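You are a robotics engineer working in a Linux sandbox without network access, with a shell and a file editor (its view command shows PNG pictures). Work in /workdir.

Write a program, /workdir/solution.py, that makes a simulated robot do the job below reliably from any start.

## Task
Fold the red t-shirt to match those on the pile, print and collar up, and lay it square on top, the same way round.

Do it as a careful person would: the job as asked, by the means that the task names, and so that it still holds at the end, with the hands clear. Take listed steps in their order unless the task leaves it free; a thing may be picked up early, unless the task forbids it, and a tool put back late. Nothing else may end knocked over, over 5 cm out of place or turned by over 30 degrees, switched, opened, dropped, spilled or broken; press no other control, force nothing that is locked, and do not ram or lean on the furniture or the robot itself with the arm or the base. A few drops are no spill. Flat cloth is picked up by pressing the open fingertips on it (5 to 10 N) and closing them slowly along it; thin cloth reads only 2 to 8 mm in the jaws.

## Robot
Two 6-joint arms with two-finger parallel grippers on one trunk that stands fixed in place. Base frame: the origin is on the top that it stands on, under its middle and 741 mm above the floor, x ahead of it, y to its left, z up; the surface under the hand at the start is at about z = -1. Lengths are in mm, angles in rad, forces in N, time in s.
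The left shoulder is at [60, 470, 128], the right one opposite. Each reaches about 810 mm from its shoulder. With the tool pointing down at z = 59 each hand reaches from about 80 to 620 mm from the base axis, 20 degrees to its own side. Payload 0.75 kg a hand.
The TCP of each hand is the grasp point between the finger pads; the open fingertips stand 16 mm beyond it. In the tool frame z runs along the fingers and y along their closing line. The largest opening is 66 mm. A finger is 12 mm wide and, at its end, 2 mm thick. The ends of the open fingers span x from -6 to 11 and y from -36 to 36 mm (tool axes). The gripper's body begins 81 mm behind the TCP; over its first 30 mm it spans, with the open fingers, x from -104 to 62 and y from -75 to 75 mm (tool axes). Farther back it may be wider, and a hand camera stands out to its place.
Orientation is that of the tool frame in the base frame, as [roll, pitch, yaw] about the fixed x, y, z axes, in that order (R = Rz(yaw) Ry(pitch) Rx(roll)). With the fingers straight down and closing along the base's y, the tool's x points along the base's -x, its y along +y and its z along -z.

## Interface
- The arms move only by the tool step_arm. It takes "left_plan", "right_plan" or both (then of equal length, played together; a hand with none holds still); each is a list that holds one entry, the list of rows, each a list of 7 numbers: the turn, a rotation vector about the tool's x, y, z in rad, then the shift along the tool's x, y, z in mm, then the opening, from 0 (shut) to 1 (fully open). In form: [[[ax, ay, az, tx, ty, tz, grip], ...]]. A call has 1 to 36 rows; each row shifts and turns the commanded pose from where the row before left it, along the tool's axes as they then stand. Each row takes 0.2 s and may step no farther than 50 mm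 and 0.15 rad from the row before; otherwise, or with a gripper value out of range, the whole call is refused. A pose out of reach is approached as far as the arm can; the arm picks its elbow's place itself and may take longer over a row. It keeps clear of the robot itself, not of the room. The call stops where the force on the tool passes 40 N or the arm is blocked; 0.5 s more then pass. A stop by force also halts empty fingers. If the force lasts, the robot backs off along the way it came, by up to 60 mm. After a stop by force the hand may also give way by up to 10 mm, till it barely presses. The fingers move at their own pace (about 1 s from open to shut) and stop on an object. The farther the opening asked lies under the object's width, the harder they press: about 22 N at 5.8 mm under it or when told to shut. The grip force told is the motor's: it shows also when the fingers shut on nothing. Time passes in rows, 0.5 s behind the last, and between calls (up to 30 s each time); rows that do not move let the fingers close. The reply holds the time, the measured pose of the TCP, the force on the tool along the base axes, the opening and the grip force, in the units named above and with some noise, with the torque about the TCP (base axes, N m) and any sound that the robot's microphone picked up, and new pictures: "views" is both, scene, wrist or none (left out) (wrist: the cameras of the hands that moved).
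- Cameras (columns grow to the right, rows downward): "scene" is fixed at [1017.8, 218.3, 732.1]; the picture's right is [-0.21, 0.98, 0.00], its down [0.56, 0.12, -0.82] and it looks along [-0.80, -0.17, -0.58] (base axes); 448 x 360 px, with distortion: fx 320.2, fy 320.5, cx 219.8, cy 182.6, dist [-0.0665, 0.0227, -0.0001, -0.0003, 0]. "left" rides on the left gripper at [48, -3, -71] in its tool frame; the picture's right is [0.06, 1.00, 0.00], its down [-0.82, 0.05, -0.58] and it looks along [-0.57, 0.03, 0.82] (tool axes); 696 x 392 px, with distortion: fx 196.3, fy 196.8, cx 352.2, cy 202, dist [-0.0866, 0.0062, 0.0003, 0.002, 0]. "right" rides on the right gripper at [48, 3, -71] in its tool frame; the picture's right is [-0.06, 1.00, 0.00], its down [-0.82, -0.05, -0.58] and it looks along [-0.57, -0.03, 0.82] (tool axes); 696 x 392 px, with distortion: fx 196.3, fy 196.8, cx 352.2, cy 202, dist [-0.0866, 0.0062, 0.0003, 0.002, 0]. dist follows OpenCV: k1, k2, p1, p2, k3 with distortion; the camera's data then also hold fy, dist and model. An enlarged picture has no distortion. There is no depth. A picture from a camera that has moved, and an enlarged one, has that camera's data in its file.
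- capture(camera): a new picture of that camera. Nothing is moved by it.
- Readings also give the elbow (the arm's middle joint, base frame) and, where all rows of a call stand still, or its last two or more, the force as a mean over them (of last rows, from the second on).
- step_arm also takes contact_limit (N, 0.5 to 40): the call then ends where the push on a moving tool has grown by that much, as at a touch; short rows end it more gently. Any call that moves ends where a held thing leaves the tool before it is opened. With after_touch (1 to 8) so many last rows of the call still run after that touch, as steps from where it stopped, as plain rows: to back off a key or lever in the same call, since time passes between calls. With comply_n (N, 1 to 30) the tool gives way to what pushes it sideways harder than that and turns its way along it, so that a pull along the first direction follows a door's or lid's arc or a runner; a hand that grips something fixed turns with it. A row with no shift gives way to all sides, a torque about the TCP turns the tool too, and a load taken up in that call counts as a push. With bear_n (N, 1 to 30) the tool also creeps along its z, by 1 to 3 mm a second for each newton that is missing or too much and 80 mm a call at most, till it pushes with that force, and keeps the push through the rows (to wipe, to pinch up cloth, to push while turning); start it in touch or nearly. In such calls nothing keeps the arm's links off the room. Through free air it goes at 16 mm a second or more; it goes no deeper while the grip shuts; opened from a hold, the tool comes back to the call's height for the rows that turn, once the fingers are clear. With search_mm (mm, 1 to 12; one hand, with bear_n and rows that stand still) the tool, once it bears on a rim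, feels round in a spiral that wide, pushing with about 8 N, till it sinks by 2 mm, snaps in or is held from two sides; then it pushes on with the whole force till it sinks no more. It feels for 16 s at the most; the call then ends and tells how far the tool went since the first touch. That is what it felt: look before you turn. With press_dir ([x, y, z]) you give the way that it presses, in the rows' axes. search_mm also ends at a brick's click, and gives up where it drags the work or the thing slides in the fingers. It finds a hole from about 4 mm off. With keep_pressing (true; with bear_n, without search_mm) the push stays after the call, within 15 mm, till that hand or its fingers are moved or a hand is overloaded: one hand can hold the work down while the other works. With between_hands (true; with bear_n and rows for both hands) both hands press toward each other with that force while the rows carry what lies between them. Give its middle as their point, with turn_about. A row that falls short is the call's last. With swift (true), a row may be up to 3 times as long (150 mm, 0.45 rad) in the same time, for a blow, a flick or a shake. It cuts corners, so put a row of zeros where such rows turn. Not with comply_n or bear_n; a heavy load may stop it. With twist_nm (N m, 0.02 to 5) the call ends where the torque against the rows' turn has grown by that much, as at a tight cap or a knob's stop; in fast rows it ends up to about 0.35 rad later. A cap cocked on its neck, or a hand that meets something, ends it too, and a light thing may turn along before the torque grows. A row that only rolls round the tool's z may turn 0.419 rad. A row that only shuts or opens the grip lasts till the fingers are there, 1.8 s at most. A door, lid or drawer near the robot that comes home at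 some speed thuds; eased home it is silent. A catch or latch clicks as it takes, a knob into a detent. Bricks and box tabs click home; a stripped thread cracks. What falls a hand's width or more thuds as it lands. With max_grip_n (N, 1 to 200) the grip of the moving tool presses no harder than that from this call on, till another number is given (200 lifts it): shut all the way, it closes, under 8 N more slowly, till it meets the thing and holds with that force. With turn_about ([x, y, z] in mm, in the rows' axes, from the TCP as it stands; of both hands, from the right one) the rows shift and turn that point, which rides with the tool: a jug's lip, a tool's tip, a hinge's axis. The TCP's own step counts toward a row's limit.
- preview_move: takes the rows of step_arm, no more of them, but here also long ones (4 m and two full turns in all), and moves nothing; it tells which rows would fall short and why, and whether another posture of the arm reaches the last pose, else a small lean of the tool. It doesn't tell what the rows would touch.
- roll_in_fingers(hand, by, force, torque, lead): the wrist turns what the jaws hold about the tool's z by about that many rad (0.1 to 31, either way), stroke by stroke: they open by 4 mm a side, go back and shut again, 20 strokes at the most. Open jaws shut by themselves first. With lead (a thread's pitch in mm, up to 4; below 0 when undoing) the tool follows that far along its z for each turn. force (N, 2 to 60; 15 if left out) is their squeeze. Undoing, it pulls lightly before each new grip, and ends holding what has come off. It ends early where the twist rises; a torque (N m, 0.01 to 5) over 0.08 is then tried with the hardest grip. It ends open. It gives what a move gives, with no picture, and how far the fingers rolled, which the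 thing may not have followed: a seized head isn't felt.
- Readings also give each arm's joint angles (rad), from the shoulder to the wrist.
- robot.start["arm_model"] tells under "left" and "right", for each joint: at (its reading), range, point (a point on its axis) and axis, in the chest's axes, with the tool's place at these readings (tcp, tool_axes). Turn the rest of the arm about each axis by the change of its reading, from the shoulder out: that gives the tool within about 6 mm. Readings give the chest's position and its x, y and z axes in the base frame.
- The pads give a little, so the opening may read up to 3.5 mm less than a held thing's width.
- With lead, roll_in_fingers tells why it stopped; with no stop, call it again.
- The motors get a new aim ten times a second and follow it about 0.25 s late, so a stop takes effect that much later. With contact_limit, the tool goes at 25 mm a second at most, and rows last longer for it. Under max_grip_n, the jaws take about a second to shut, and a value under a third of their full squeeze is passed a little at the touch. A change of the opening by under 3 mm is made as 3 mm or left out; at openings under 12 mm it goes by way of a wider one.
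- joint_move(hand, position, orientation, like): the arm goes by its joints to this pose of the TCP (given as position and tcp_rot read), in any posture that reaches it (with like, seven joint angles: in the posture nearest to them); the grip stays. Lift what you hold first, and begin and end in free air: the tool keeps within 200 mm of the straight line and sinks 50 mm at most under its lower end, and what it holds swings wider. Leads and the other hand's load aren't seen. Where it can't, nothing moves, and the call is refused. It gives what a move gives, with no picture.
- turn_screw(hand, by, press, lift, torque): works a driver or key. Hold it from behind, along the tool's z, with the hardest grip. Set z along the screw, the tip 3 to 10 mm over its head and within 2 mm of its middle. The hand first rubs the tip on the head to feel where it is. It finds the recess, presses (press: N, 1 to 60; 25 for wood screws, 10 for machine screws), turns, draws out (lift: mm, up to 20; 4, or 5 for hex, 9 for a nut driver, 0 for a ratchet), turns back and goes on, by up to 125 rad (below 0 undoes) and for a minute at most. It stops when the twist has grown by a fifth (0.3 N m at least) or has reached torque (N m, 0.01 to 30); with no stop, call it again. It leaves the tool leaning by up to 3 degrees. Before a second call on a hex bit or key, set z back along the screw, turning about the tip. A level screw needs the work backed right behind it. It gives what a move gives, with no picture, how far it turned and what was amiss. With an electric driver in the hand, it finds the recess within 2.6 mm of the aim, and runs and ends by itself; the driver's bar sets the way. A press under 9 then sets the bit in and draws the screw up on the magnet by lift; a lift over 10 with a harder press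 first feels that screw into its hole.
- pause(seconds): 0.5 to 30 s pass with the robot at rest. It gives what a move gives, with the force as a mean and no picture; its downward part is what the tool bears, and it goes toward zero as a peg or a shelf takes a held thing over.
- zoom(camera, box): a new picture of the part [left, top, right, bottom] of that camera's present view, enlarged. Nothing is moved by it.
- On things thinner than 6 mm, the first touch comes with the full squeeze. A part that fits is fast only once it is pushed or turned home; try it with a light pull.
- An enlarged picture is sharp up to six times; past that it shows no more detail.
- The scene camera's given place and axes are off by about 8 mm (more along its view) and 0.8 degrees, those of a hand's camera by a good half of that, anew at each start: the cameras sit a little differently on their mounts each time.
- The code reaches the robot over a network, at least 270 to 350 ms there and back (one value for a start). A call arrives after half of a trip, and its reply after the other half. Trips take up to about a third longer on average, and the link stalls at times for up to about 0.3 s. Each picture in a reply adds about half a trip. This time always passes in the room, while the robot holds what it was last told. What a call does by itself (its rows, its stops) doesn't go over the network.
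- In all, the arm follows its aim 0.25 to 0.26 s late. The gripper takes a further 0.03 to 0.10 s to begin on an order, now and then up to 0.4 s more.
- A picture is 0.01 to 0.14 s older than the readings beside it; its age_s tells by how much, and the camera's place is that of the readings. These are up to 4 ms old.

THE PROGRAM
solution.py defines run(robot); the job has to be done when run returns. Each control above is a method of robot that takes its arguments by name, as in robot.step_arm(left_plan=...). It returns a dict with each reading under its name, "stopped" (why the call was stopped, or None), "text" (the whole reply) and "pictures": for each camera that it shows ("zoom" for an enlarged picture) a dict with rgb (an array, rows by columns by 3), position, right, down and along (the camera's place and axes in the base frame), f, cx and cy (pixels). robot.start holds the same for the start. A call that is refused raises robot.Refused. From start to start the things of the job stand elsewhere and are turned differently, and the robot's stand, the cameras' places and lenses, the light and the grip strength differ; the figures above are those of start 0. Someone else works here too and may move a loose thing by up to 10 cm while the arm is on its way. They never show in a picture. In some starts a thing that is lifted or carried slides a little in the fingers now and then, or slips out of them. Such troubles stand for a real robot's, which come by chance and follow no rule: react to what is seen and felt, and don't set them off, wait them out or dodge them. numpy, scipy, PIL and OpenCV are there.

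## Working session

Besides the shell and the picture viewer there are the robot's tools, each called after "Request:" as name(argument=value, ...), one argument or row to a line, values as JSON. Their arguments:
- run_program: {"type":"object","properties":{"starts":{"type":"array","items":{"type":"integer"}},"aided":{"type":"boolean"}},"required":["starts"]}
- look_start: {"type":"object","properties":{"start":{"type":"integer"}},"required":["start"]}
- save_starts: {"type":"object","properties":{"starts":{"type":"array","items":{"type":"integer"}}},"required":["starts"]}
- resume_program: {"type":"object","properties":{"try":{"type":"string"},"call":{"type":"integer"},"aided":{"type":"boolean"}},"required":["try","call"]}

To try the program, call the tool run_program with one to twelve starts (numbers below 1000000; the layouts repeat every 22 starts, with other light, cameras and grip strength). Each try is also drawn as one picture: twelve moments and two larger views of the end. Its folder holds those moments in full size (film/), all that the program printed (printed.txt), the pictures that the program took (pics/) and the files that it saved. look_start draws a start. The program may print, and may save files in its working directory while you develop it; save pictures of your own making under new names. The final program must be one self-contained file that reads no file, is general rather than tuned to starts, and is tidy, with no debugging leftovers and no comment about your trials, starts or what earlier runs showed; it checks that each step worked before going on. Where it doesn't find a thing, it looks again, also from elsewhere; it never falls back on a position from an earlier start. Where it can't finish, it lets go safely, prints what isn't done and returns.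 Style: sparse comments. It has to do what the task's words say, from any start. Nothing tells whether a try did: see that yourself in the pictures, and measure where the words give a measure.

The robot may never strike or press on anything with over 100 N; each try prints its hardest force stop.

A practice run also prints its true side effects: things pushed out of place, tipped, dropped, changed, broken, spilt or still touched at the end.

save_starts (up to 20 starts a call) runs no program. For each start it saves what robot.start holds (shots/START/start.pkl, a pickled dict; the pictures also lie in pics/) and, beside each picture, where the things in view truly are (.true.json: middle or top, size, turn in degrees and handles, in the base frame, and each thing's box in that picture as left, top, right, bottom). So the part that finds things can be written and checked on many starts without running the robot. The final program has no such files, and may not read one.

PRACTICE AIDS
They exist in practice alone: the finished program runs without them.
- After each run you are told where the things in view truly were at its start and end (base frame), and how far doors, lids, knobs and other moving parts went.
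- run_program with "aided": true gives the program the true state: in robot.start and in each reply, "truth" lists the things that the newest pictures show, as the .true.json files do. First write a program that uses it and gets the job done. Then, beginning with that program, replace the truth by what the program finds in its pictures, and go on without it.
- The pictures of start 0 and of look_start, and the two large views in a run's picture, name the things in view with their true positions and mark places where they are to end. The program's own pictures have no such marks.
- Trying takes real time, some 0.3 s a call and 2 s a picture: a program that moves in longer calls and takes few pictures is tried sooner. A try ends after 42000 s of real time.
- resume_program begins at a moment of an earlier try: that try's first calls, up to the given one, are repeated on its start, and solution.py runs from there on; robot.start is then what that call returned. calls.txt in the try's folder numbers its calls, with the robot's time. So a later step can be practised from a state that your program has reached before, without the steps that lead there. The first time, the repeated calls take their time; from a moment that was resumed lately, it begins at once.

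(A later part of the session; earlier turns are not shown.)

View /workdir/pics/w0.png

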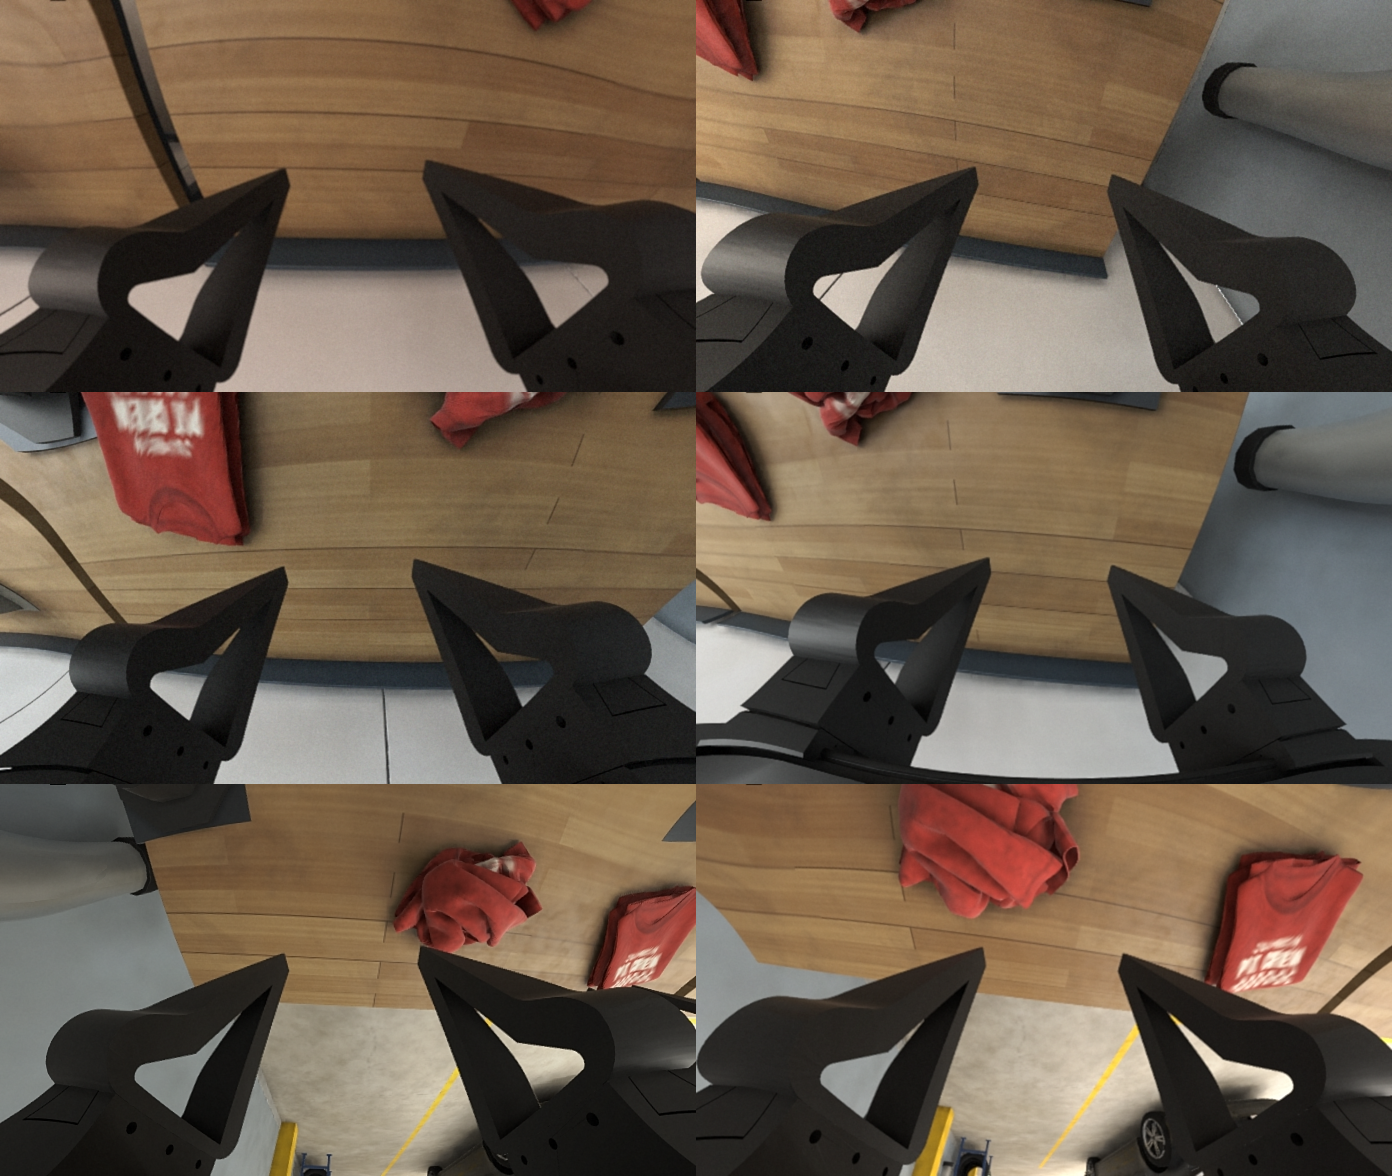

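```bash
mkdir -p /workdir/dev; cd /workdir; cat > dev/cam.py <<'EOF'
import numpy as np, cv2
def proj(p, P):
    P=np.asarray(P,float)-p['position']
    z=P@np.asarray(p['along']); x=P@np.asarray(p['right'])/np.maximum(z,1e-3); y=P@np.asarray(p['down'])/np.maximum(z,1e-3)
    k1,k2,p1,p2,k3=p.get('dist',np.zeros(5))
    r2=x*x+y*y; s=1+k1*r2+k2*r2*r2+k3*r2**3
    xd=x*s+2*p1*x*y+p2*(r2+2*x*x); yd=y*s+p1*(r2+2*y*y)+2*p2*x*y
    u=p['f']*xd+p['cx']; v=p.get('fy',p['f'])*yd+p['cy']
    bad=(z<1)|(r2>9)
    return np.where(bad,-1e4,u),np.where(bad,-1e4,v)
def top(p,z=0,res=2.0,xr=(-250,750),yr=(-800,800)):
    xs=np.arange(xr[0],xr[1],res); ys=np.arange(yr[0],yr[1],res)
    X,Y=np.meshgrid(xs,ys,indexing='ij')
    u,v=proj(p,np.stack([X,Y,np.full_like(X,z)],-1))
    return cv2.remap(p['rgb'],u.astype(np.float32),v.astype(np.float32),cv2.INTER_LINEAR)
def grid(im,res=2.0,xr=(-250,750),yr=(-800,800),step=100):
    im=im.copy()
    for x in range(int(np.ceil(xr[0]/step)*step),xr[1],step):
        for y in range(int(np.ceil(yr[0]/step)*step),yr[1],step):
            c=(int((y-yr[0])/res),int((x-xr[0])/res))
            cv2.drawMarker(im,c,(0,255,0) if (x and y) else (0,0,255),cv2.MARKER_CROSS,5,1)
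    return im
EOF
python3 -c "
import sys; sys.path.insert(0,'dev')
from cam import *
import pickle
rows=[]
for i in [0,13,9,5]:
    d=pickle.load(open(f'shots/{i}/start.pkl','rb'))
    rows.append(np.hstack([grid(top(d['pictures'][c],res=2.6),res=2.6) for c in ['scene','right','left']]))
cv2.imwrite('pics/t0.png',np.vstack(rows)[...,::-1])
"
```

```text
(no output)
```

View /workdir/pics/t0.png

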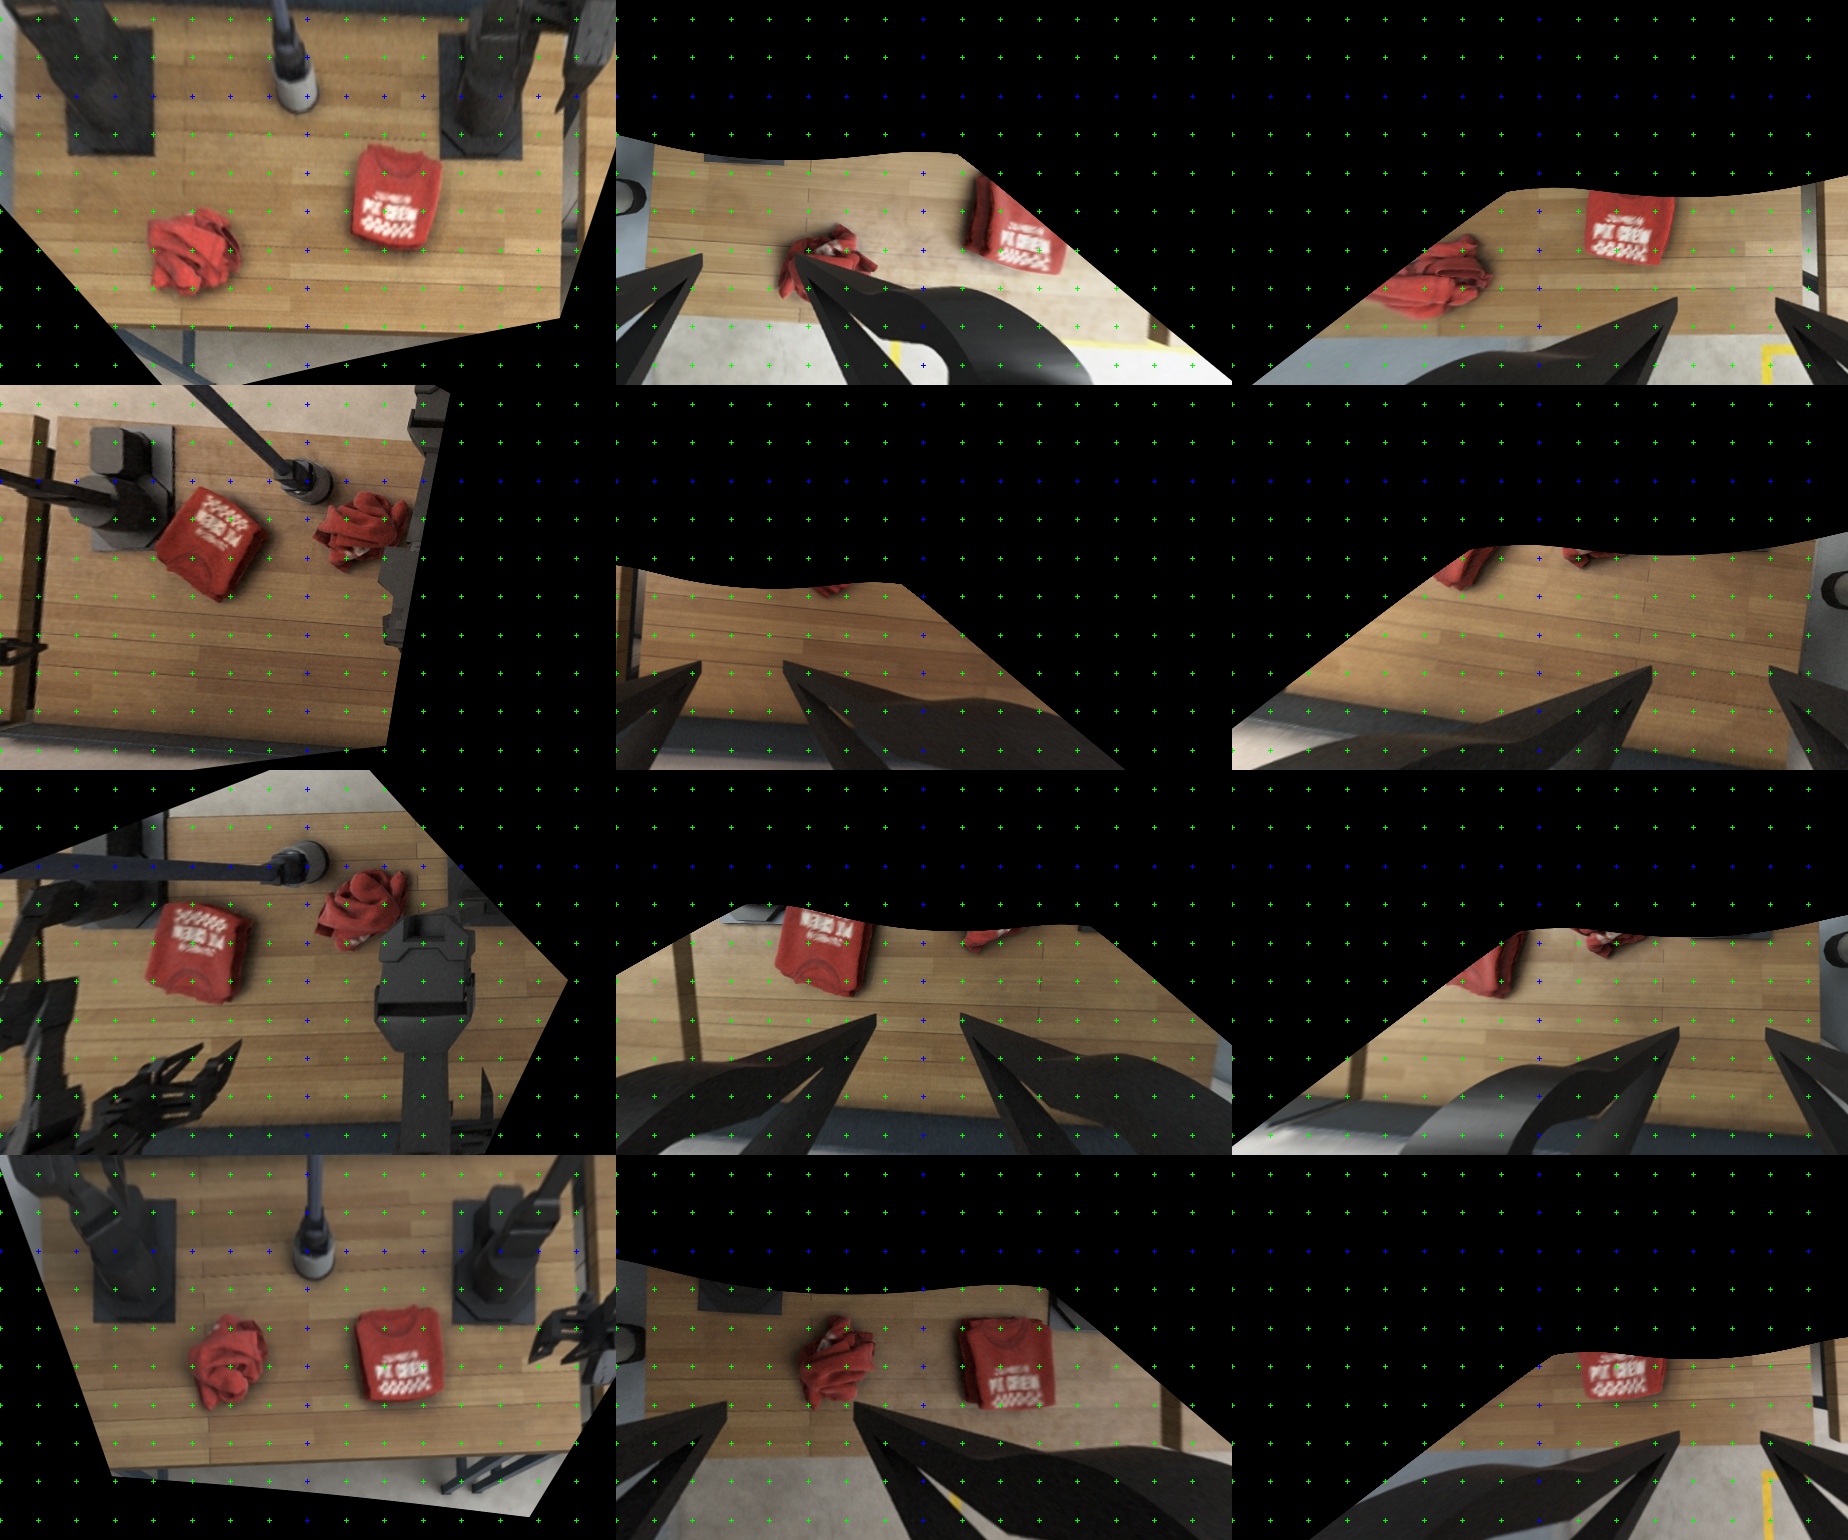

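```bash
cd /workdir; cat > solution.py <<'EOF'
import time, pickle
import numpy as np
from scipy.spatial.transform import Rotation as Rot

DOWN = np.diag([-1.0, 1.0, -1.0])

def run(robot):
    r = robot.start
    print(r.get("truth"))
    cmd = {h: (np.array(r[h + "_position"], float), Rot.from_euler("xyz", r[h + "_tcp_rot"]).as_matrix()) for h in ("left", "right")}
    grip = {"left": 1.0, "right": 1.0}
    def go(h, p, R=None, g=None, step=40, n=None, **kw):
        p0, R0 = cmd[h]
        R = R0 if R is None else R
        p = np.array(p, float)
        g = grip[h] if g is None else g
        rv = Rot.from_matrix(R0.T @ R).as_rotvec()
        n = n or int(max(1, np.ceil(np.linalg.norm(p - p0) / step), np.ceil(np.linalg.norm(rv) / 0.14)))
        rows, Rc = [], R0
        for i in range(n):
            rows.append([*map(float, rv / n), *map(float, Rc.T @ (p - p0) / n), float(grip[h] + (g - grip[h]) * (i + 1) / n)])
            Rc = Rc @ Rot.from_rotvec(rv / n).as_matrix()
        t = time.time()
        o = robot.step_arm(**{h + "_plan": [rows]}, **kw)
        cmd[h] = (p, R); grip[h] = g
        print("---- cmd", h, p.round(1), n, "rows; real", round(time.time() - t, 1), kw)
        print(o["text"])
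        print([x for x in o.get("truth", []) if x["name"] == "red t-shirt"])
        return o
    print(robot.preview_move(right_plan=[[[0, 0, 0, 0, 0, 0, 1]]]))
    print(robot.preview_move(right_plan=[[[0, 0, 0, 0, 0, -100, 1], [0, 0, 0, 0, 0, -500, 1]]]))
    c = [x for x in r["truth"] if x["name"] == "red t-shirt"][0]["centre"]
    go("right", [c[0], c[1], 200], DOWN, views="both")
    go("right", [c[0], c[1], 200], DOWN)
    go("right", [c[0], c[1], 200], DOWN)
    print(robot.preview_move(right_plan=[[[0, 0, 0, 0, 0, 0, 1]]]))
    go("right", [c[0], c[1], 65], DOWN, views="both")
    go("right", [c[0], c[1], 65], DOWN, g=0, n=8, views="both")
    go("right", [c[0], c[1], 350], DOWN, views="both")
    a = np.arctan2(320, 270)
    R = Rot.from_euler("z", a).as_matrix() @ Rot.from_euler("y", -0.8).as_matrix() @ DOWN
    go("right", [330, -150, 600], R, views="both")
    t = time.time()
    o = robot.zoom(camera="scene", box=[60, 0, 260, 260])
    print(time.time() - t, o["text"], {k: (v.shape if k == "rgb" else v) for k, v in o["pictures"]["zoom"].items()})
    o = robot.zoom(camera="scene", box=[220, 195, 320, 285])
    print(time.time() - t, o["text"], {k: (v.shape if k == "rgb" else v) for k, v in o["pictures"]["zoom"].items()})
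    o = robot.zoom(camera="scene", box=[0, 0, 448, 360])
    print(time.time() - t, o["text"], {k: (v.shape if k == "rgb" else v) for k, v in o["pictures"]["zoom"].items()})
    o = robot.zoom(camera="left", box=[0, 0, 400, 200])
    print(time.time() - t, o["text"], {k: (v.shape if k == "rgb" else v) for k, v in o["pictures"]["zoom"].items()})
EOF
```

```text
(no output)
```

Request:
run_program(
  starts=[0],
  aided=true,
)

```text
start 0: the program ran to its end; ended at 18 s after 14 calls; force stops 0; side effects: js tee is still touched; picture: runs/004_start0/film.png
truly, at the start (base frame, mm): red t-shirt middle [428.0, -251.0, 29.0], its own corners (two of the hem, then the upper outer ends) [[504.0, -277.0, 0.0], [441.0, -223.0, 3.0], [446.0, -166.0, 0.0], [477.0, -344.0, 0.0]], the middle of its top edge [331.0, -220.0, 8.0], 18% lying open; folded red t-shirt middle [290.0, 248.0, 30.0], turned 80.0 degrees; folded red t-shirt middle [281.0, 252.0, 9.0], turned 77.0 degrees
truly, at the end (base frame, mm): red t-shirt middle [417.0, -253.0, 147.0], its own corners (two of the hem, then the upper outer ends) [[500.0, -248.0, 163.0], [416.0, -186.0, 217.0], [375.0, -171.0, 3.0], [483.0, -344.0, 0.0]], the middle of its top edge [334.0, -226.0, 2.0], 15% lying open; folded red t-shirt middle [290.0, 248.0, 30.0], turned 80.0 degrees; folded red t-shirt middle [281.0, 252.0, 9.0], turned 77.0 degrees
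ft_position: [396.7, 470.3, 281.0]
left_tcp_rot: [3.136, -0.012, 3.142]
left_force: [0.5, 1.0, 1.1]
left_moment: [-0.05, 0.09, 0.02]
left_gripper_width: 65.9
left_grip_force: 0.2
left_joint angles: [0.002, -0.052, 0.0, 1.457, -0.005, 1.752, 0.002]
left_elbow: [104.1, 470.0, 430.9]
right_position: [428.0, -250.5, 346.3]
right_tcp_rot: [-3.135, 0.0, 3.138]
right_force: [-7.3, -6.5, -8.7]
right_moment: [0.1, -0.2, -0.02]
right_gripper_width: 4.2
right_grip_force: 16.6
right_joint angles: [0.541, 0.454, 0.0, 0.496, -0.007, 2.194, 0.539]
right_elbow: [218.9, -375.1, 371.0]
right hand out of reach, approached as far as the arm can: row 1 (row 1: joint 5 at its end (1 is at the shoulder); short by 34.0 mm and 0.122 rad)
right joints allow a turn about the tool's z of: [2.443, -3.491]
chest position: [0.1, 0.1, 127.9]
chest axes: [[1.0, 0.0, 0.0], [0.0, 1.0, 0.0], [0.0, 0.0, 1.0]]
[{'name': 'red t-shirt', 'centre': [417.0, -252.0, 147.0], 'corners': [[507.0, -227.0, 203.0], [370.0, -157.0, 20.0], [319.0, -214.0, 1.0], [497.0, -363.0, 10.0]], 'top_z': 354.0, 'own_corners': [[500.0, -247.0, 163.0], [416.0, -186.0, 217.0], [375.0, -171.0, 4.0], [483.0, -344.0, 0.0]], 'lies_open': 0.15, 'neck': [334.0, -226.0, 2.0]}]
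4.74587869644165 1.34 times; it has an f, cx and cy of its own {'position': array([1017.8,  218.3,  732.1]), 'right': array([-0.211 ,  0.9775,  0.    ]), 'down': array([ 0.5628,  0.1215, -0.8176]), 'along': array([-0.7992, -0.1725, -0.5757]), 'f': 429.5, 'cx': 307.0, 'cy': 252.6, 'age_s': 0.089, 'rgb': (358, 448, 3)}
9.748592138290405 3.93 times; it has an f, cx and cy of its own {'position': array([1017.8,  218.3,  732.1]), 'right': array([-0.211 ,  0.9775,  0.    ]), 'down': array([ 0.5628,  0.1215, -0.8176]), 'along': array([-0.7992, -0.1725, -0.5757]), 'f': 1257.8, 'cx': 24.1, 'cy': -48.7, 'age_s': 0.095, 'rgb': (358, 448, 3)}
14.280227422714233 0.96 times; it has an f, cx and cy of its own {'position': array([1017.8,  218.3,  732.1]), 'right': array([-0.211 ,  0.9775,  0.    ]), 'down': array([ 0.5628,  0.1215, -0.8176]), 'along': array([-0.7992, -0.1725, -0.5757]), 'f': 305.8, 'cx': 219.4, 'cy': 181.7, 'age_s': 0.114, 'rgb': (358, 448, 3)}
18.857780694961548 1.22 times; it has an f, cx and cy of its own {'position': array([351.7, 467.1, 352.8]), 'right': array([-0.0604,  0.9982,  0.0067]), 'down': array([0.8244, 0.046 , 0.5641]), 'along': array([ 0.5627,  0.0396, -0.8257]), 'f': 239.8, 'cx': 631.1, 'cy': 358.4, 'age_s': 0.028, 'rgb': (390, 696, 3)}
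```

```bash
cd /workdir; ls runs/004_start0 runs/004_start0/*/; cat runs/004_start0/calls.txt | cut -c1-200; grep -v -E '^left|^chest|elbow' runs/004_start0/printed.txt | cut -c1-900 | grep -v "^\[{'name" | head -90
```

```text
runs/004_start0:
calls.txt
film
film.png
pics
printed.txt
solution.py

runs/004_start0/film/:
00_0s.png
01_3s.png
02_3s.png
03_7s.png
04_7s.png
05_12s.png
06_12s.png
07_14s.png
08_14s.png
09_16s.png
10_16s.png
11_18s.png

runs/004_start0/pics/:
000_left.json
000_left.png
000_right.json
000_right.png
000_scene.json
000_scene.png
003_right.json
003_right.png
003_scene.json
003_scene.png
007_right.json
007_right.png
007_scene.json
007_scene.png
008_right.json
008_right.png
008_scene.json
008_scene.png
009_right.json
009_right.png
009_scene.json
009_scene.png
010_right.json
010_right.png
010_scene.json
010_scene.png
011_zoom.json
011_zoom.png
012_zoom.json
012_zoom.png
013_zoom.json
013_zoom.png
014_zoom.json
014_zoom.png
1 0.2 s preview_move
2 0.5 s preview_move
3 2.8 s step_arm
4 4.1 s step_arm
5 5.2 s step_arm
6 5.5 s preview_move
7 7.2 s step_arm
8 11.5 s step_arm
9 14.3 s step_arm
10 15.6 s step_arm
11 16.3 s zoom
12 16.9 s zoom
13 17.5 s zoom
14 18.1 s zoom
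{'stopped': None, 'text': 'every row is in reach', 'every row is in reach': '', 'truth': [{'name': 'red t-shirt', 'centre': [428.0, -251.0, 29.0], 'corners': [[515.0, -352.0, 14.0], [445.0, -146.0, 12.0], [318.0, -208.0, 5.0], [421.0, -351.0, 8.0]], 'top_z': 87.0, 'own_corners': [[504.0, -277.0, 0.0], [441.0, -223.0, 3.0], [446.0, -166.0, 0.0], [477.0, -344.0, 0.0]], 'lies_open': 0.18, 'neck': [331.0, -220.0, 8.0]}, {'name': 'folded red t-shirt', 'centre': [290.0, 248.0, 30.0], 'size': [215.0, 244.0, 21.0], 'yaw': 80.0, 'tilt': 0, 'foot_top_z': [19.0, 40.0]}, {'name': 'folded red t-shirt', 'centre': [281.0, 252.0, 9.0], 'size': [215.0, 244.0, 21.0], 'yaw': 77.0, 'tilt': 0, 'foot_top_z': [-3.0, 21.0]}], 'pictures': {}}
{'stopped': None, 'text': 'right hand would fall short: row 2 (row 2: joint 5 at its end (1 is at the shoulder); short by 479.0 mm and 0.0 rad; no clear posture reaches the last pose from here)', 'right hand would fall short': 'row 2 (row 2: joint 5 at its end (1 is at the shoulder); short by 479.0 mm and 0.0 rad; no clear posture reaches the last pose from here)', 'truth': [{'name': 'red t-shirt', 'centre': [428.0, -251.0, 29.0], 'corners': [[515.0, -352.0, 14.0], [445.0, -146.0, 12.0], [318.0, -208.0, 5.0], [421.0, -351.0, 8.0]], 'top_z': 87.0, 'own_corners': [[504.0, -277.0, 0.0], [441.0, -223.0, 3.0], [446.0, -166.0, 0.0], [477.0, -344.0, 0.0]], 'lies_open': 0.18, 'neck': [331.0, -220.0, 8.0]}, {'name': 'folded red t-shirt', 'centre': [290.0, 248.0, 30.0], 'size': [215.0, 244.0, 21.0], 'yaw': 80.0, 'tilt': 0, 'foot_top_z': [19.0, 40.0]}, {'name': 'folded red t-shirt', 'centre': [281.
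---- cmd right [ 428. -251.  200.] 7 rows; real 2.2 {'views': 'both'}
t: 2.8
right_position: [425.5, -252.3, 199.7]
right_tcp_rot: [-3.134, -0.007, -3.141]
right_force: [-5.7, -3.3, -2.5]
right_moment: [-0.1, 0.15, 0.06]
right_gripper_width: 65.9
right_grip_force: 0.0
right_joint angles: [0.538, 0.234, 0.0, 1.36, -0.002, 1.559, 0.538]
right joints allow a turn about the tool's z of: [2.443, -3.491]
---- cmd right [ 428. -251.  200.] 1 rows; real 0.8 {}
t: 4.1
right_position: [426.3, -252.1, 200.6]
right_tcp_rot: [-3.137, -0.005, -3.142]
right_force: [-5.1, -2.5, -2.5]
right_mean force: [-5.71, -3.55, -2.54]
right_moment: [-0.02, 0.03, 0.05]
right_gripper_width: 65.9
right_grip_force: 0.0
right_joint angles: [0.538, 0.236, 0.0, 1.354, -0.002, 1.559, 0.538]
right joints allow a turn about the tool's z of: [2.443, -3.491]
---- cmd right [ 428. -251.  200.] 1 rows; real 0.6 {}
t: 5.2
right_position: [426.3, -252.1, 200.6]
right_tcp_rot: [-3.137, -0.005, -3.142]
right_force: [-5.7, -3.5, -2.5]
right_mean force: [-5.92, -3.85, -2.72]
right_moment: [-0.02, 0.07, 0.04]
right_gripper_width: 65.9
right_grip_force: 0.0
right_joint angles: [0.538, 0.236, 0.0, 1.354, -0.002, 1.559, 0.538]
right joints allow a turn about the tool's z of: [2.443, -3.491]
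{'stopped': None, 'text': 'every row is in reach', 'every row is in reach': '', 'truth': [{'name': 'red t-shirt', 'centre': [428.0, -251.0, 29.0], 'corners': [[515.0, -352.0, 14.0], [445.0, -146.0, 12.0], [318.0, -208.0, 5.0], [421.0, -351.0, 8.0]], 'top_z': 87.0, 'own_corners': [[504.0, -277.0, 0.0], [441.0, -223.0, 3.0], [446.0, -166.0, 0.0], [477.0, -344.0, 0.0]], 'lies_open': 0.18, 'neck': [331.0, -220.0, 8.0]}, {'name': 'folded red t-shirt', 'centre': [290.0, 248.0, 30.0], 'size': [215.0, 244.0, 21.0], 'yaw': 80.0, 'tilt': 0, 'foot_top_z': [19.0, 40.0]}, {'name': 'folded red t-shirt', 'centre': [281.0, 252.0, 9.0], 'size': [215.0, 244.0, 21.0], 'yaw': 77.0, 'tilt': 0, 'foot_top_z': [-3.0, 21.0]}], 'pictures': {}}
---- cmd right [ 428. -251.   65.] 4 rows; real 5.0 {'views': 'both'}
t: 7.2
right_position: [429.3, -253.4, 70.5]
right_tcp_rot: [3.14, 0.007, 3.137]
right_force: [1.5, 0.7, 3.2]
right_moment: [-0.07, 0.12, 0.01]
right_gripper_width: 65.9
right_grip_force: 0.1
right_joint angles: [0.531, 0.328, 0.0, 1.665, -0.002, 1.143, 0.536]
right joints allow a turn about the tool's z of: [2.443, -3.491]
---- cmd right [ 428. -251.   65.] 8 rows; real 54.1 {'views': 'both'}
t: 11.5
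right_position: [429.2, -254.7, 68.3]
right_tcp_rot: [-3.138, 0.007, 3.142]
right_force: [2.4, 1.6, 2.7]
right_mean force: [1.11, 0.67, 2.71]
right_moment: [-0.07, 0.17, -0.02]
right_gripper_width: 4.2
right_grip_force: 16.1
right_joint angles: [0.531, 0.332, 0.0, 1.667, -0.007, 1.14, 0.532]
right joints allow a turn about the tool's z of: [2.443, -3.491]
---- cmd right [ 428. -251.  350.] 8 rows; real 30.0 {'views': 'both'}
t: 14.3
right_position: [428.1, -250.4, 345.1]
right_tcp_rot: [-3.135, 0.0, 3.138]
right_force: [-6.4, -5.2, -7.6]
right_moment: [0.08, -0.07, -0.01]
right_gripper_width: 4.2
right_grip_force: 15.9
right_joint angles: [0.541, 0.452, 0.0, 0.506, -0.007, 2.19, 0.539]
right joints allow a turn about the tool's z of: [0.0, 0.0]
---- cmd right [ 330. -150.  600.] 9 rows; real 9.9 {'views': 'both'}
t: 15.6
right_position: [428.0, -250.5, 346.3]
right_tcp_rot: [-3.135, 0.0, 3.138]
right_force: [-7.3, -6.5, -8.7]
right_moment: [0.1, -0.2, -0.02]
right_gripper_width: 4.2
right_grip_force: 16.6
right_joint angles: [0.541, 0.454, 0.0, 0.496, -0.007, 2.194, 0.539]
right hand out of reach, approached as far as the arm can: row 1 (row 1: joint 5 at its end (1 is at the shoulder); short by 34.0 mm and 0.122 rad)
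right joints allow a turn about the tool's z of: [2.443, -3.491]
4.74587869644165 1.34 times; it has an f, cx and cy of its own {'position': array([1017.8,  218.3,  732.1]), 'right': array([-0.211 ,  0.9775,  0.    ]), 'down': array([ 0.5628,  0.1215, -0.8176]), 'along': array([-0.7992, -0.1725, -0.5757]), 'f': 429.5, 'cx': 307.0, 'cy': 252.6, 'age_s': 0.089, 'rgb': (358, 448, 3)}
9.748592138290405 3.93 times; it has an f, cx and cy of its own {'position': array([1017.8,  218.3,  732.1]), 'right': array([-0.211 ,  0.9775,  0.    ]), 'down': array([ 0.5628,  0.1215, -0.8176]), 'along': array([-0.7992, -0.1725, -0.5757]), 'f': 1257.8, 'cx': 24.1, 'cy': -48.7, 'age_s': 0.095, 'rgb': (358, 448, 3)}
14.280227422714233 0.96 times; it has an f, cx and cy of its own {'position': array([1017.8,  218.3,  732.1]), 'right': array([-0.211 ,  0.9775,  0.    ]), 'down': array([ 0.5628,  0.1215, -0.8176]), 'along': array([-0.7992, -0.1725, -0.5757]), 'f': 305.8, 'cx': 219.4, 'cy': 181.7, 'age_s': 0.114, 'rgb': (358, 448, 3)}
18.857780694961548 1.22 times; it has an f, cx and cy of its own {'position': array([351.7, 467.1, 352.8]), 'right': array([-0.0604,  0.9982,  0.0067]), 'down': array([0.8244, 0.046 , 0.5641]), 'along': array([ 0.5627,  0.0396, -0.8257]), 'f': 239.8, 'cx': 631.1, 'cy': 358.4, 'age_s': 0.028, 'rgb': (390, 696, 3)}
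```

View /workdir/runs/004_start0/film.png

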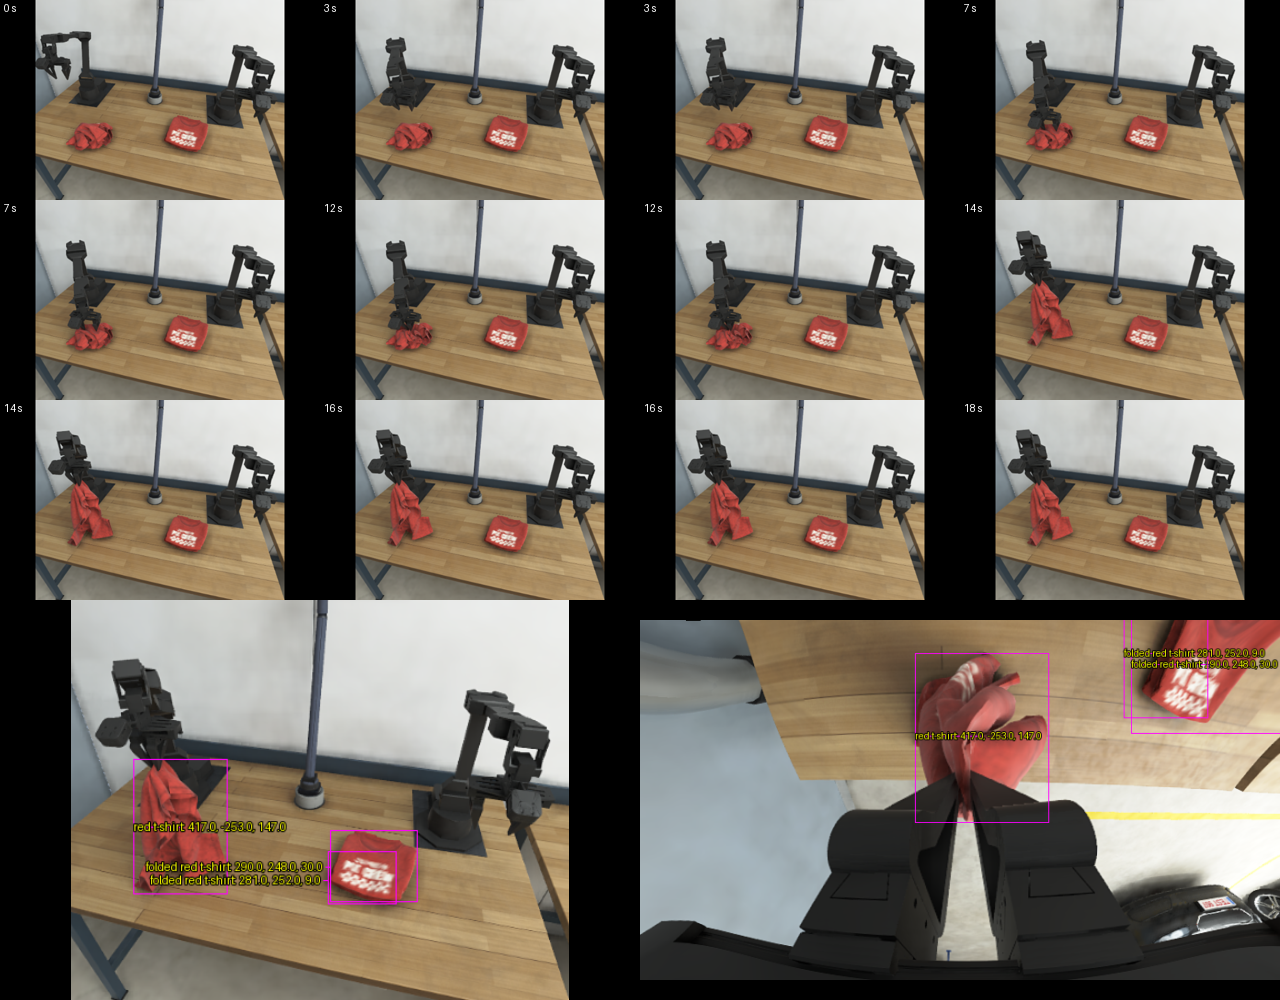

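```bash
cd /workdir; python3 -c "
import cv2,numpy as np
d='runs/004_start0/pics/'
a=np.hstack([cv2.resize(cv2.imread(d+n),None,fx=2,fy=2,interpolation=cv2.INTER_CUBIC) for n in ['011_zoom.png','012_zoom.png']])
b=np.hstack([cv2.resize(cv2.imread(d+n),(896,505)) for n in ['003_right.png','007_right.png']])
cv2.imwrite('pics/z0.png',np.vstack([a,b]))
"
```

```text
(no output)
```

View /workdir/pics/z0.png

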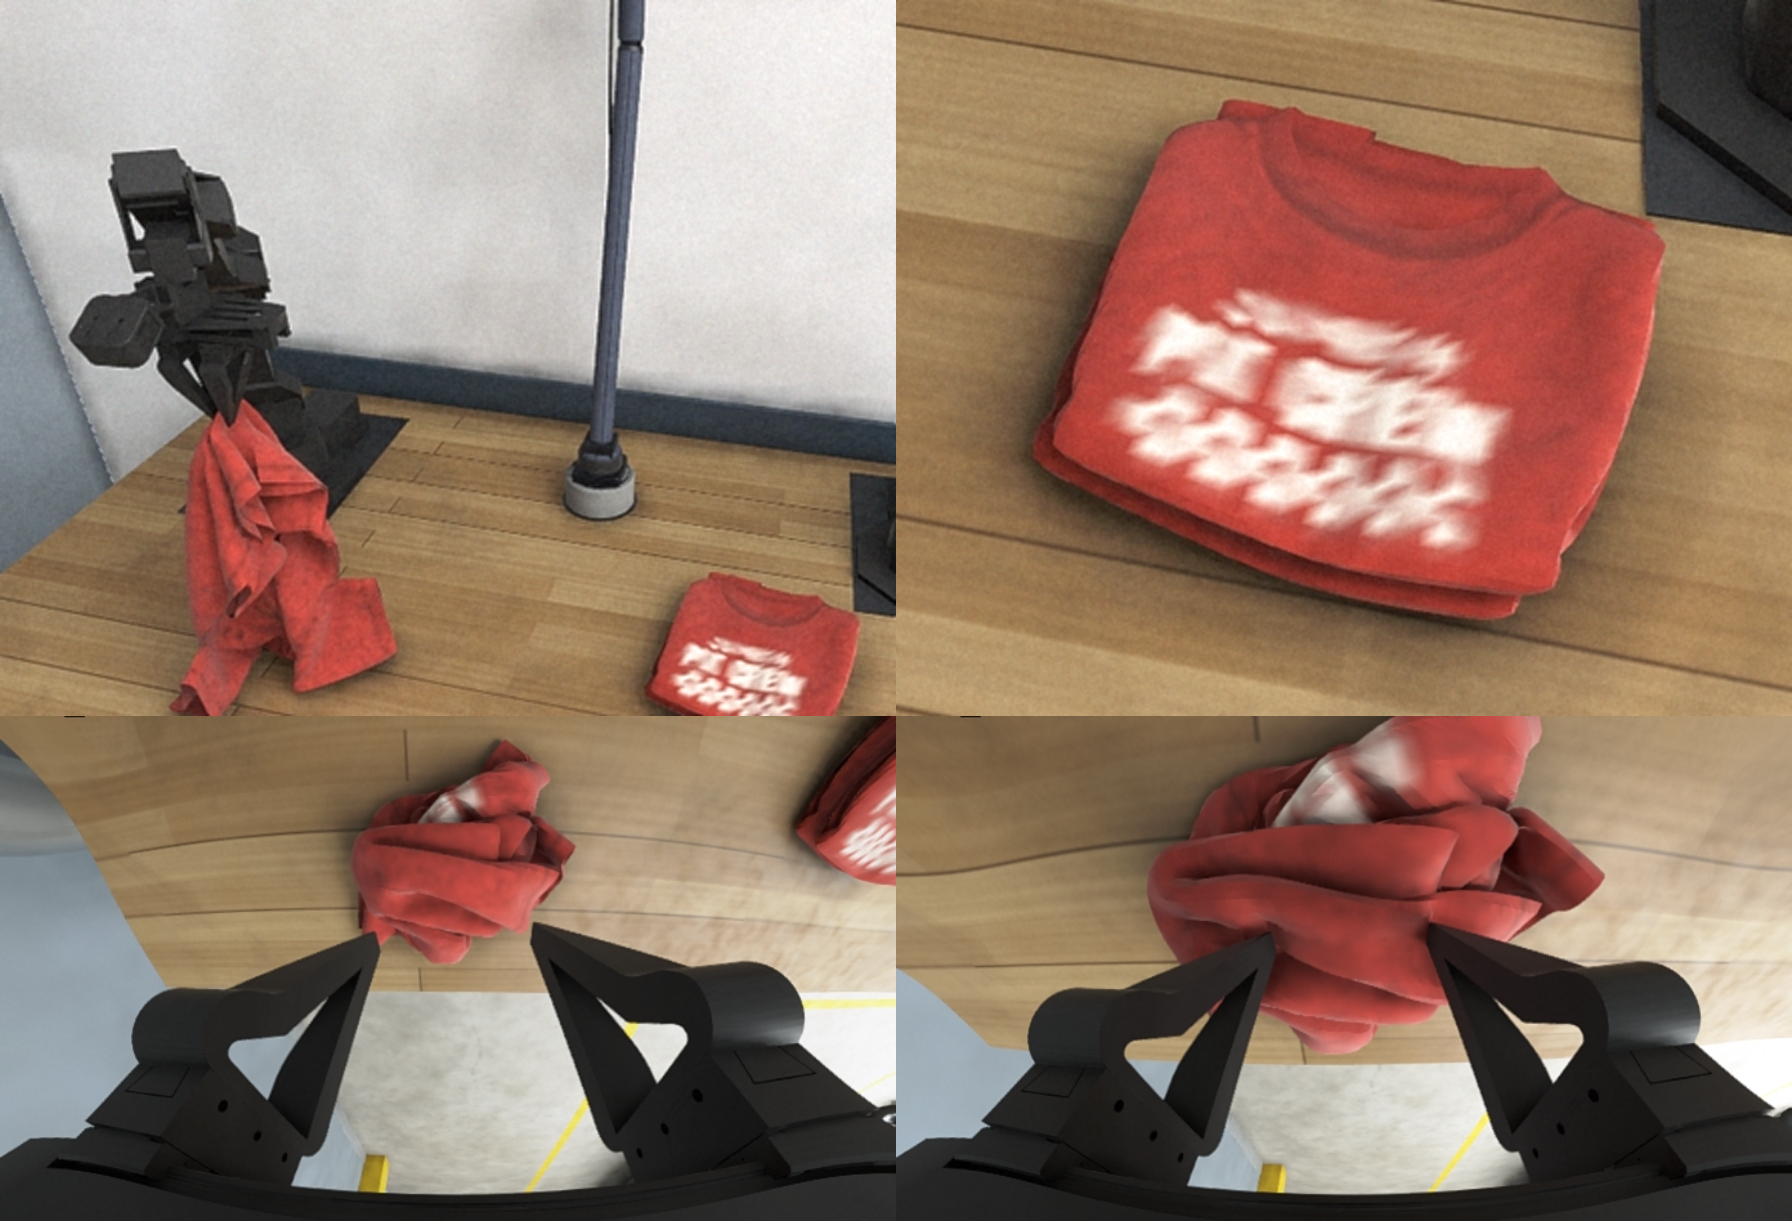

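```bash
cd /workdir; cat > dev/lib0.py <<'EOF'
import time, pickle
import numpy as np
import cv2
from scipy.spatial.transform import Rotation as Rot

HANDS = ("left", "right")
DOWN = np.diag([-1.0, 1.0, -1.0])
SHOULDER = {"left": np.array([60.0, 470.0, 128.0]), "right": np.array([60.0, -470.0, 128.0])}
UPPER, FORE, WRIST, CRANK = 305.9, 300.0, 200.0, 0.196


def wrap(a):
    return (a + np.pi) % (2 * np.pi) - np.pi


def bearing(hand, p):
    return np.arctan2(p[1] - SHOULDER[hand][1], p[0] - SHOULDER[hand][0])


def elbow_angles(r, z):
    d = np.minimum(np.hypot(r, z), UPPER + FORE - 1e-3)
    line = np.arctan2(r, z)
    a = np.arccos(np.clip((UPPER ** 2 + d * d - FORE ** 2) / (2 * UPPER * d), -1, 1))
    b = np.arccos(np.clip((FORE ** 2 + d * d - UPPER ** 2) / (2 * FORE * d), -1, 1))
    return line - a, line + b


def least_lean(hand, p):
    t = np.linspace(0, 1.9, 191)
    v = np.asarray(p[:3]) - SHOULDER[hand]
    r, z = np.hypot(v[0], v[1]) - WRIST * np.sin(t), v[2] + WRIST * np.cos(t)
    upper, fore = elbow_angles(r, z)
    ok = (np.hypot(r, z) < 588) & (np.pi - t - fore < 2.08) & (upper - CRANK < 1.17)
    return t[ok.argmax()] if ok.any() else None


def pose(hand, p, yaw=None, lean=None, grip=None):
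    """x, y, z, yaw, lean x, lean y, opening"""
    b = bearing(hand, p)
    if lean is None:
        lean = least_lean(hand, p)
    if np.isscalar(lean):
        lean = lean * np.array([np.cos(b), np.sin(b)])
    return np.array([*p, b if yaw is None else yaw, *lean, np.nan if grip is None else grip], float)


def rotation(s):
    return (Rot.from_rotvec([s[5], -s[4], 0]) * Rot.from_euler("z", s[3])).as_matrix() @ DOWN


def state_of(p, R, grip, near_yaw=0.0):
    z = R[:, 2]
    h = np.hypot(z[0], z[1])
    lean = z[:2] * (np.arctan2(h, -z[2]) / max(h, 1e-9))
    M = Rot.from_rotvec([lean[1], -lean[0], 0]).as_matrix().T @ R @ DOWN
    yaw = near_yaw + wrap(np.arctan2(M[1, 0], M[0, 0]) - near_yaw)
    return np.array([*p, yaw, *lean, grip])


class Rig:
    def __init__(self, robot):
        self.robot = robot
        self.last = robot.start
        self.log = []
        if "left_position" not in self.last:
            self.last = robot.pause(seconds=0.5)
        self.cmd = {}
        for h in HANDS:
            q = self.last[h + "_joint angles"]
            sg = -1 if h == "left" else 1
            w = self.last[h + "_gripper_width"]
            self.cmd[h] = np.array([0, 0, 0, sg * (q[0] - q[6]), 0, 0, 0 if w < 12 else w / 66])
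            self.cmd[h] = self.read(h)
        self.t0 = time.time()

    def read(self, h):
        R = Rot.from_euler("xyz", self.last[h + "_tcp_rot"]).as_matrix()
        return state_of(self.last[h + "_position"], R, self.cmd[h][6], self.cmd[h][3])

    def shirt(self):
        for x in self.last.get("truth", []):
            if x["name"] == "red t-shirt":
                return x

    def note(self, tag, o):
        self.log.append((tag, {k: v for k, v in o.items() if k != "arm_model"}, {h: self.cmd[h].copy() for h in HANDS}))

    def save(self):
        for tag, o, c in self.log:
            for p in o.get("pictures", {}).values():
                if "rgb" in p:
                    p["jpg"] = cv2.imencode(".png", p.pop("rgb")[..., ::-1])[1]
        pickle.dump(self.log, open("log.pkl", "wb"))

    def snap(self, cam, box=None, tag="snap"):
        o = self.robot.capture(camera=cam) if box is None else self.robot.zoom(camera=cam, box=box)
        self.note(tag, o)
        if "truth" in o:
            self.last["truth"] = o["truth"]
        return o["pictures"][cam if box is None else "zoom"]

    def move(self, *ways, step=48.0, turn=0.14, tag="", **kw):
        hands = [h for h in HANDS if any(h in w for w in ways)]
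        path = {h: [self.cmd[h]] for h in hands}
        for w in ways:
            ends = {h: np.where(np.isnan(w[h]), path[h][-1], w[h]) if h in w else path[h][-1] for h in hands}
            n = w.get("rows", 1)
            while True:
                seg = {h: np.linspace(path[h][-1], ends[h], n + 1) for h in hands}
                if all(np.linalg.norm(b[:3] - a[:3]) <= w.get("step", step) and
                       Rot.from_matrix(rotation(a).T @ rotation(b)).magnitude() <= turn
                       for s in seg.values() for a, b in zip(s, s[1:])):
                    break
                n += 1
            for h in hands:
                path[h] += list(seg[h][1:])
        total = len(path[hands[0]]) - 1
        for i in range(0, total, 36):
            plans = {}
            for h in hands:
                s = path[h][i:i + 37]
                plans[h + "_plan"] = [[[*map(float, Rot.from_matrix(rotation(a).T @ rotation(b)).as_rotvec()),
                                        *map(float, rotation(a).T @ (b[:3] - a[:3])), float(np.clip(b[6], 0, 1))] for a, b in zip(s, s[1:])]]
                self.cmd[h] = s[-1]
            k = dict(kw)
            if i + 36 < total:
                k.pop("views", None)
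            o = self.last = self.robot.step_arm(**plans, **k)
            self.note(tag, o)
            known = ("t:", "left_", "right_", "chest", "left joints allow", "right joints allow")
            extra = [l for l in o["text"].split("\n") if not l.startswith(known)]
            print(f"[{len(self.log)}] {tag} t={o['t']} real={time.time() - self.t0:.0f} rows={total}", o["stopped"] or "", *extra)
            for h in hands:
                print("     ", h[0], "cmd", self.cmd[h][:3].round(), "err", (self.read(h) - self.cmd[h])[:3].round(1), (self.read(h) - self.cmd[h])[3:6].round(3), "F", o[h + "_force"], "w", o[h + "_gripper_width"], o[h + "_grip_force"])
            if o.get("pictures") and self.shirt():
                s = self.shirt()
                print("      truth", np.array(s["own_corners"]).astype(int).tolist(), "neck", s["neck"], "open", s["lies_open"], "top", s["top_z"])
            if o["stopped"] or "out of reach" in o["text"]:
                for h in hands:
                    self.cmd[h] = self.read(h)
                break
        return o

    def shifted(self, h, d=(0, 0, 0), grip=None):
        s = self.cmd[h].copy()
        s[:3] += d
        if grip is not None:
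            s[6] = grip
        return s

EOF
cat > dev/e1.py <<'EOF'

def run(robot):
    print("clock", time.time())
    g = Rig(robot)
    s = g.shirt()
    c = np.array(s["centre"]); k = np.array(s["corners"]); oc = np.array(s["own_corners"])
    z0 = oc[:, 2].min() - 2
    pts = {"right": k[0], "left": k[1]}
    yaw = {}
    for h in HANDS:
        d = (c - pts[h])[:2]; d /= np.linalg.norm(d)
        pts[h] = np.array([*(pts[h][:2] + 18 * d), z0])
        yaw[h] = np.arctan2(d[1], d[0])
    print(pts, yaw)
    up = lambda z: np.array([0, 0, z])
    g.move({h: pose(h, pts[h] + up(120), yaw[h], grip=0.8) for h in HANDS}, views="both", tag="above")
    g.move({h: pose(h, pts[h] + up(30), yaw[h]) for h in HANDS}, {**{h: pose(h, pts[h] + up(8), yaw[h]) for h in HANDS}, "step": 12}, views="both", tag="down")
    g.move({h: g.shifted(h, grip=0) for h in HANDS}, views="both", tag="shut")
    g.move({h: pose(h, pts[h] + up(200), yaw[h]) for h in HANDS}, views="both", tag="lift")
    y0 = -60
    Y = {"left": -np.pi / 2, "right": np.pi / 2}
    sg = {"left": 1, "right": -1}
    def both(x, half, z): return {h: pose(h, [x, y0 + sg[h] * half, z], Y[h]) for h in HANDS}
    g.move(both(330, 150, 380), both(330, 200, 540), views="both", tag="high")
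    for half in (240, 270):
        g.move(both(330, half, 540), views="both", tag="spread")
    g.save()
    print("clock", time.time())
EOF
cat dev/lib0.py dev/e1.py > solution.py
```

```text
(no output)
```

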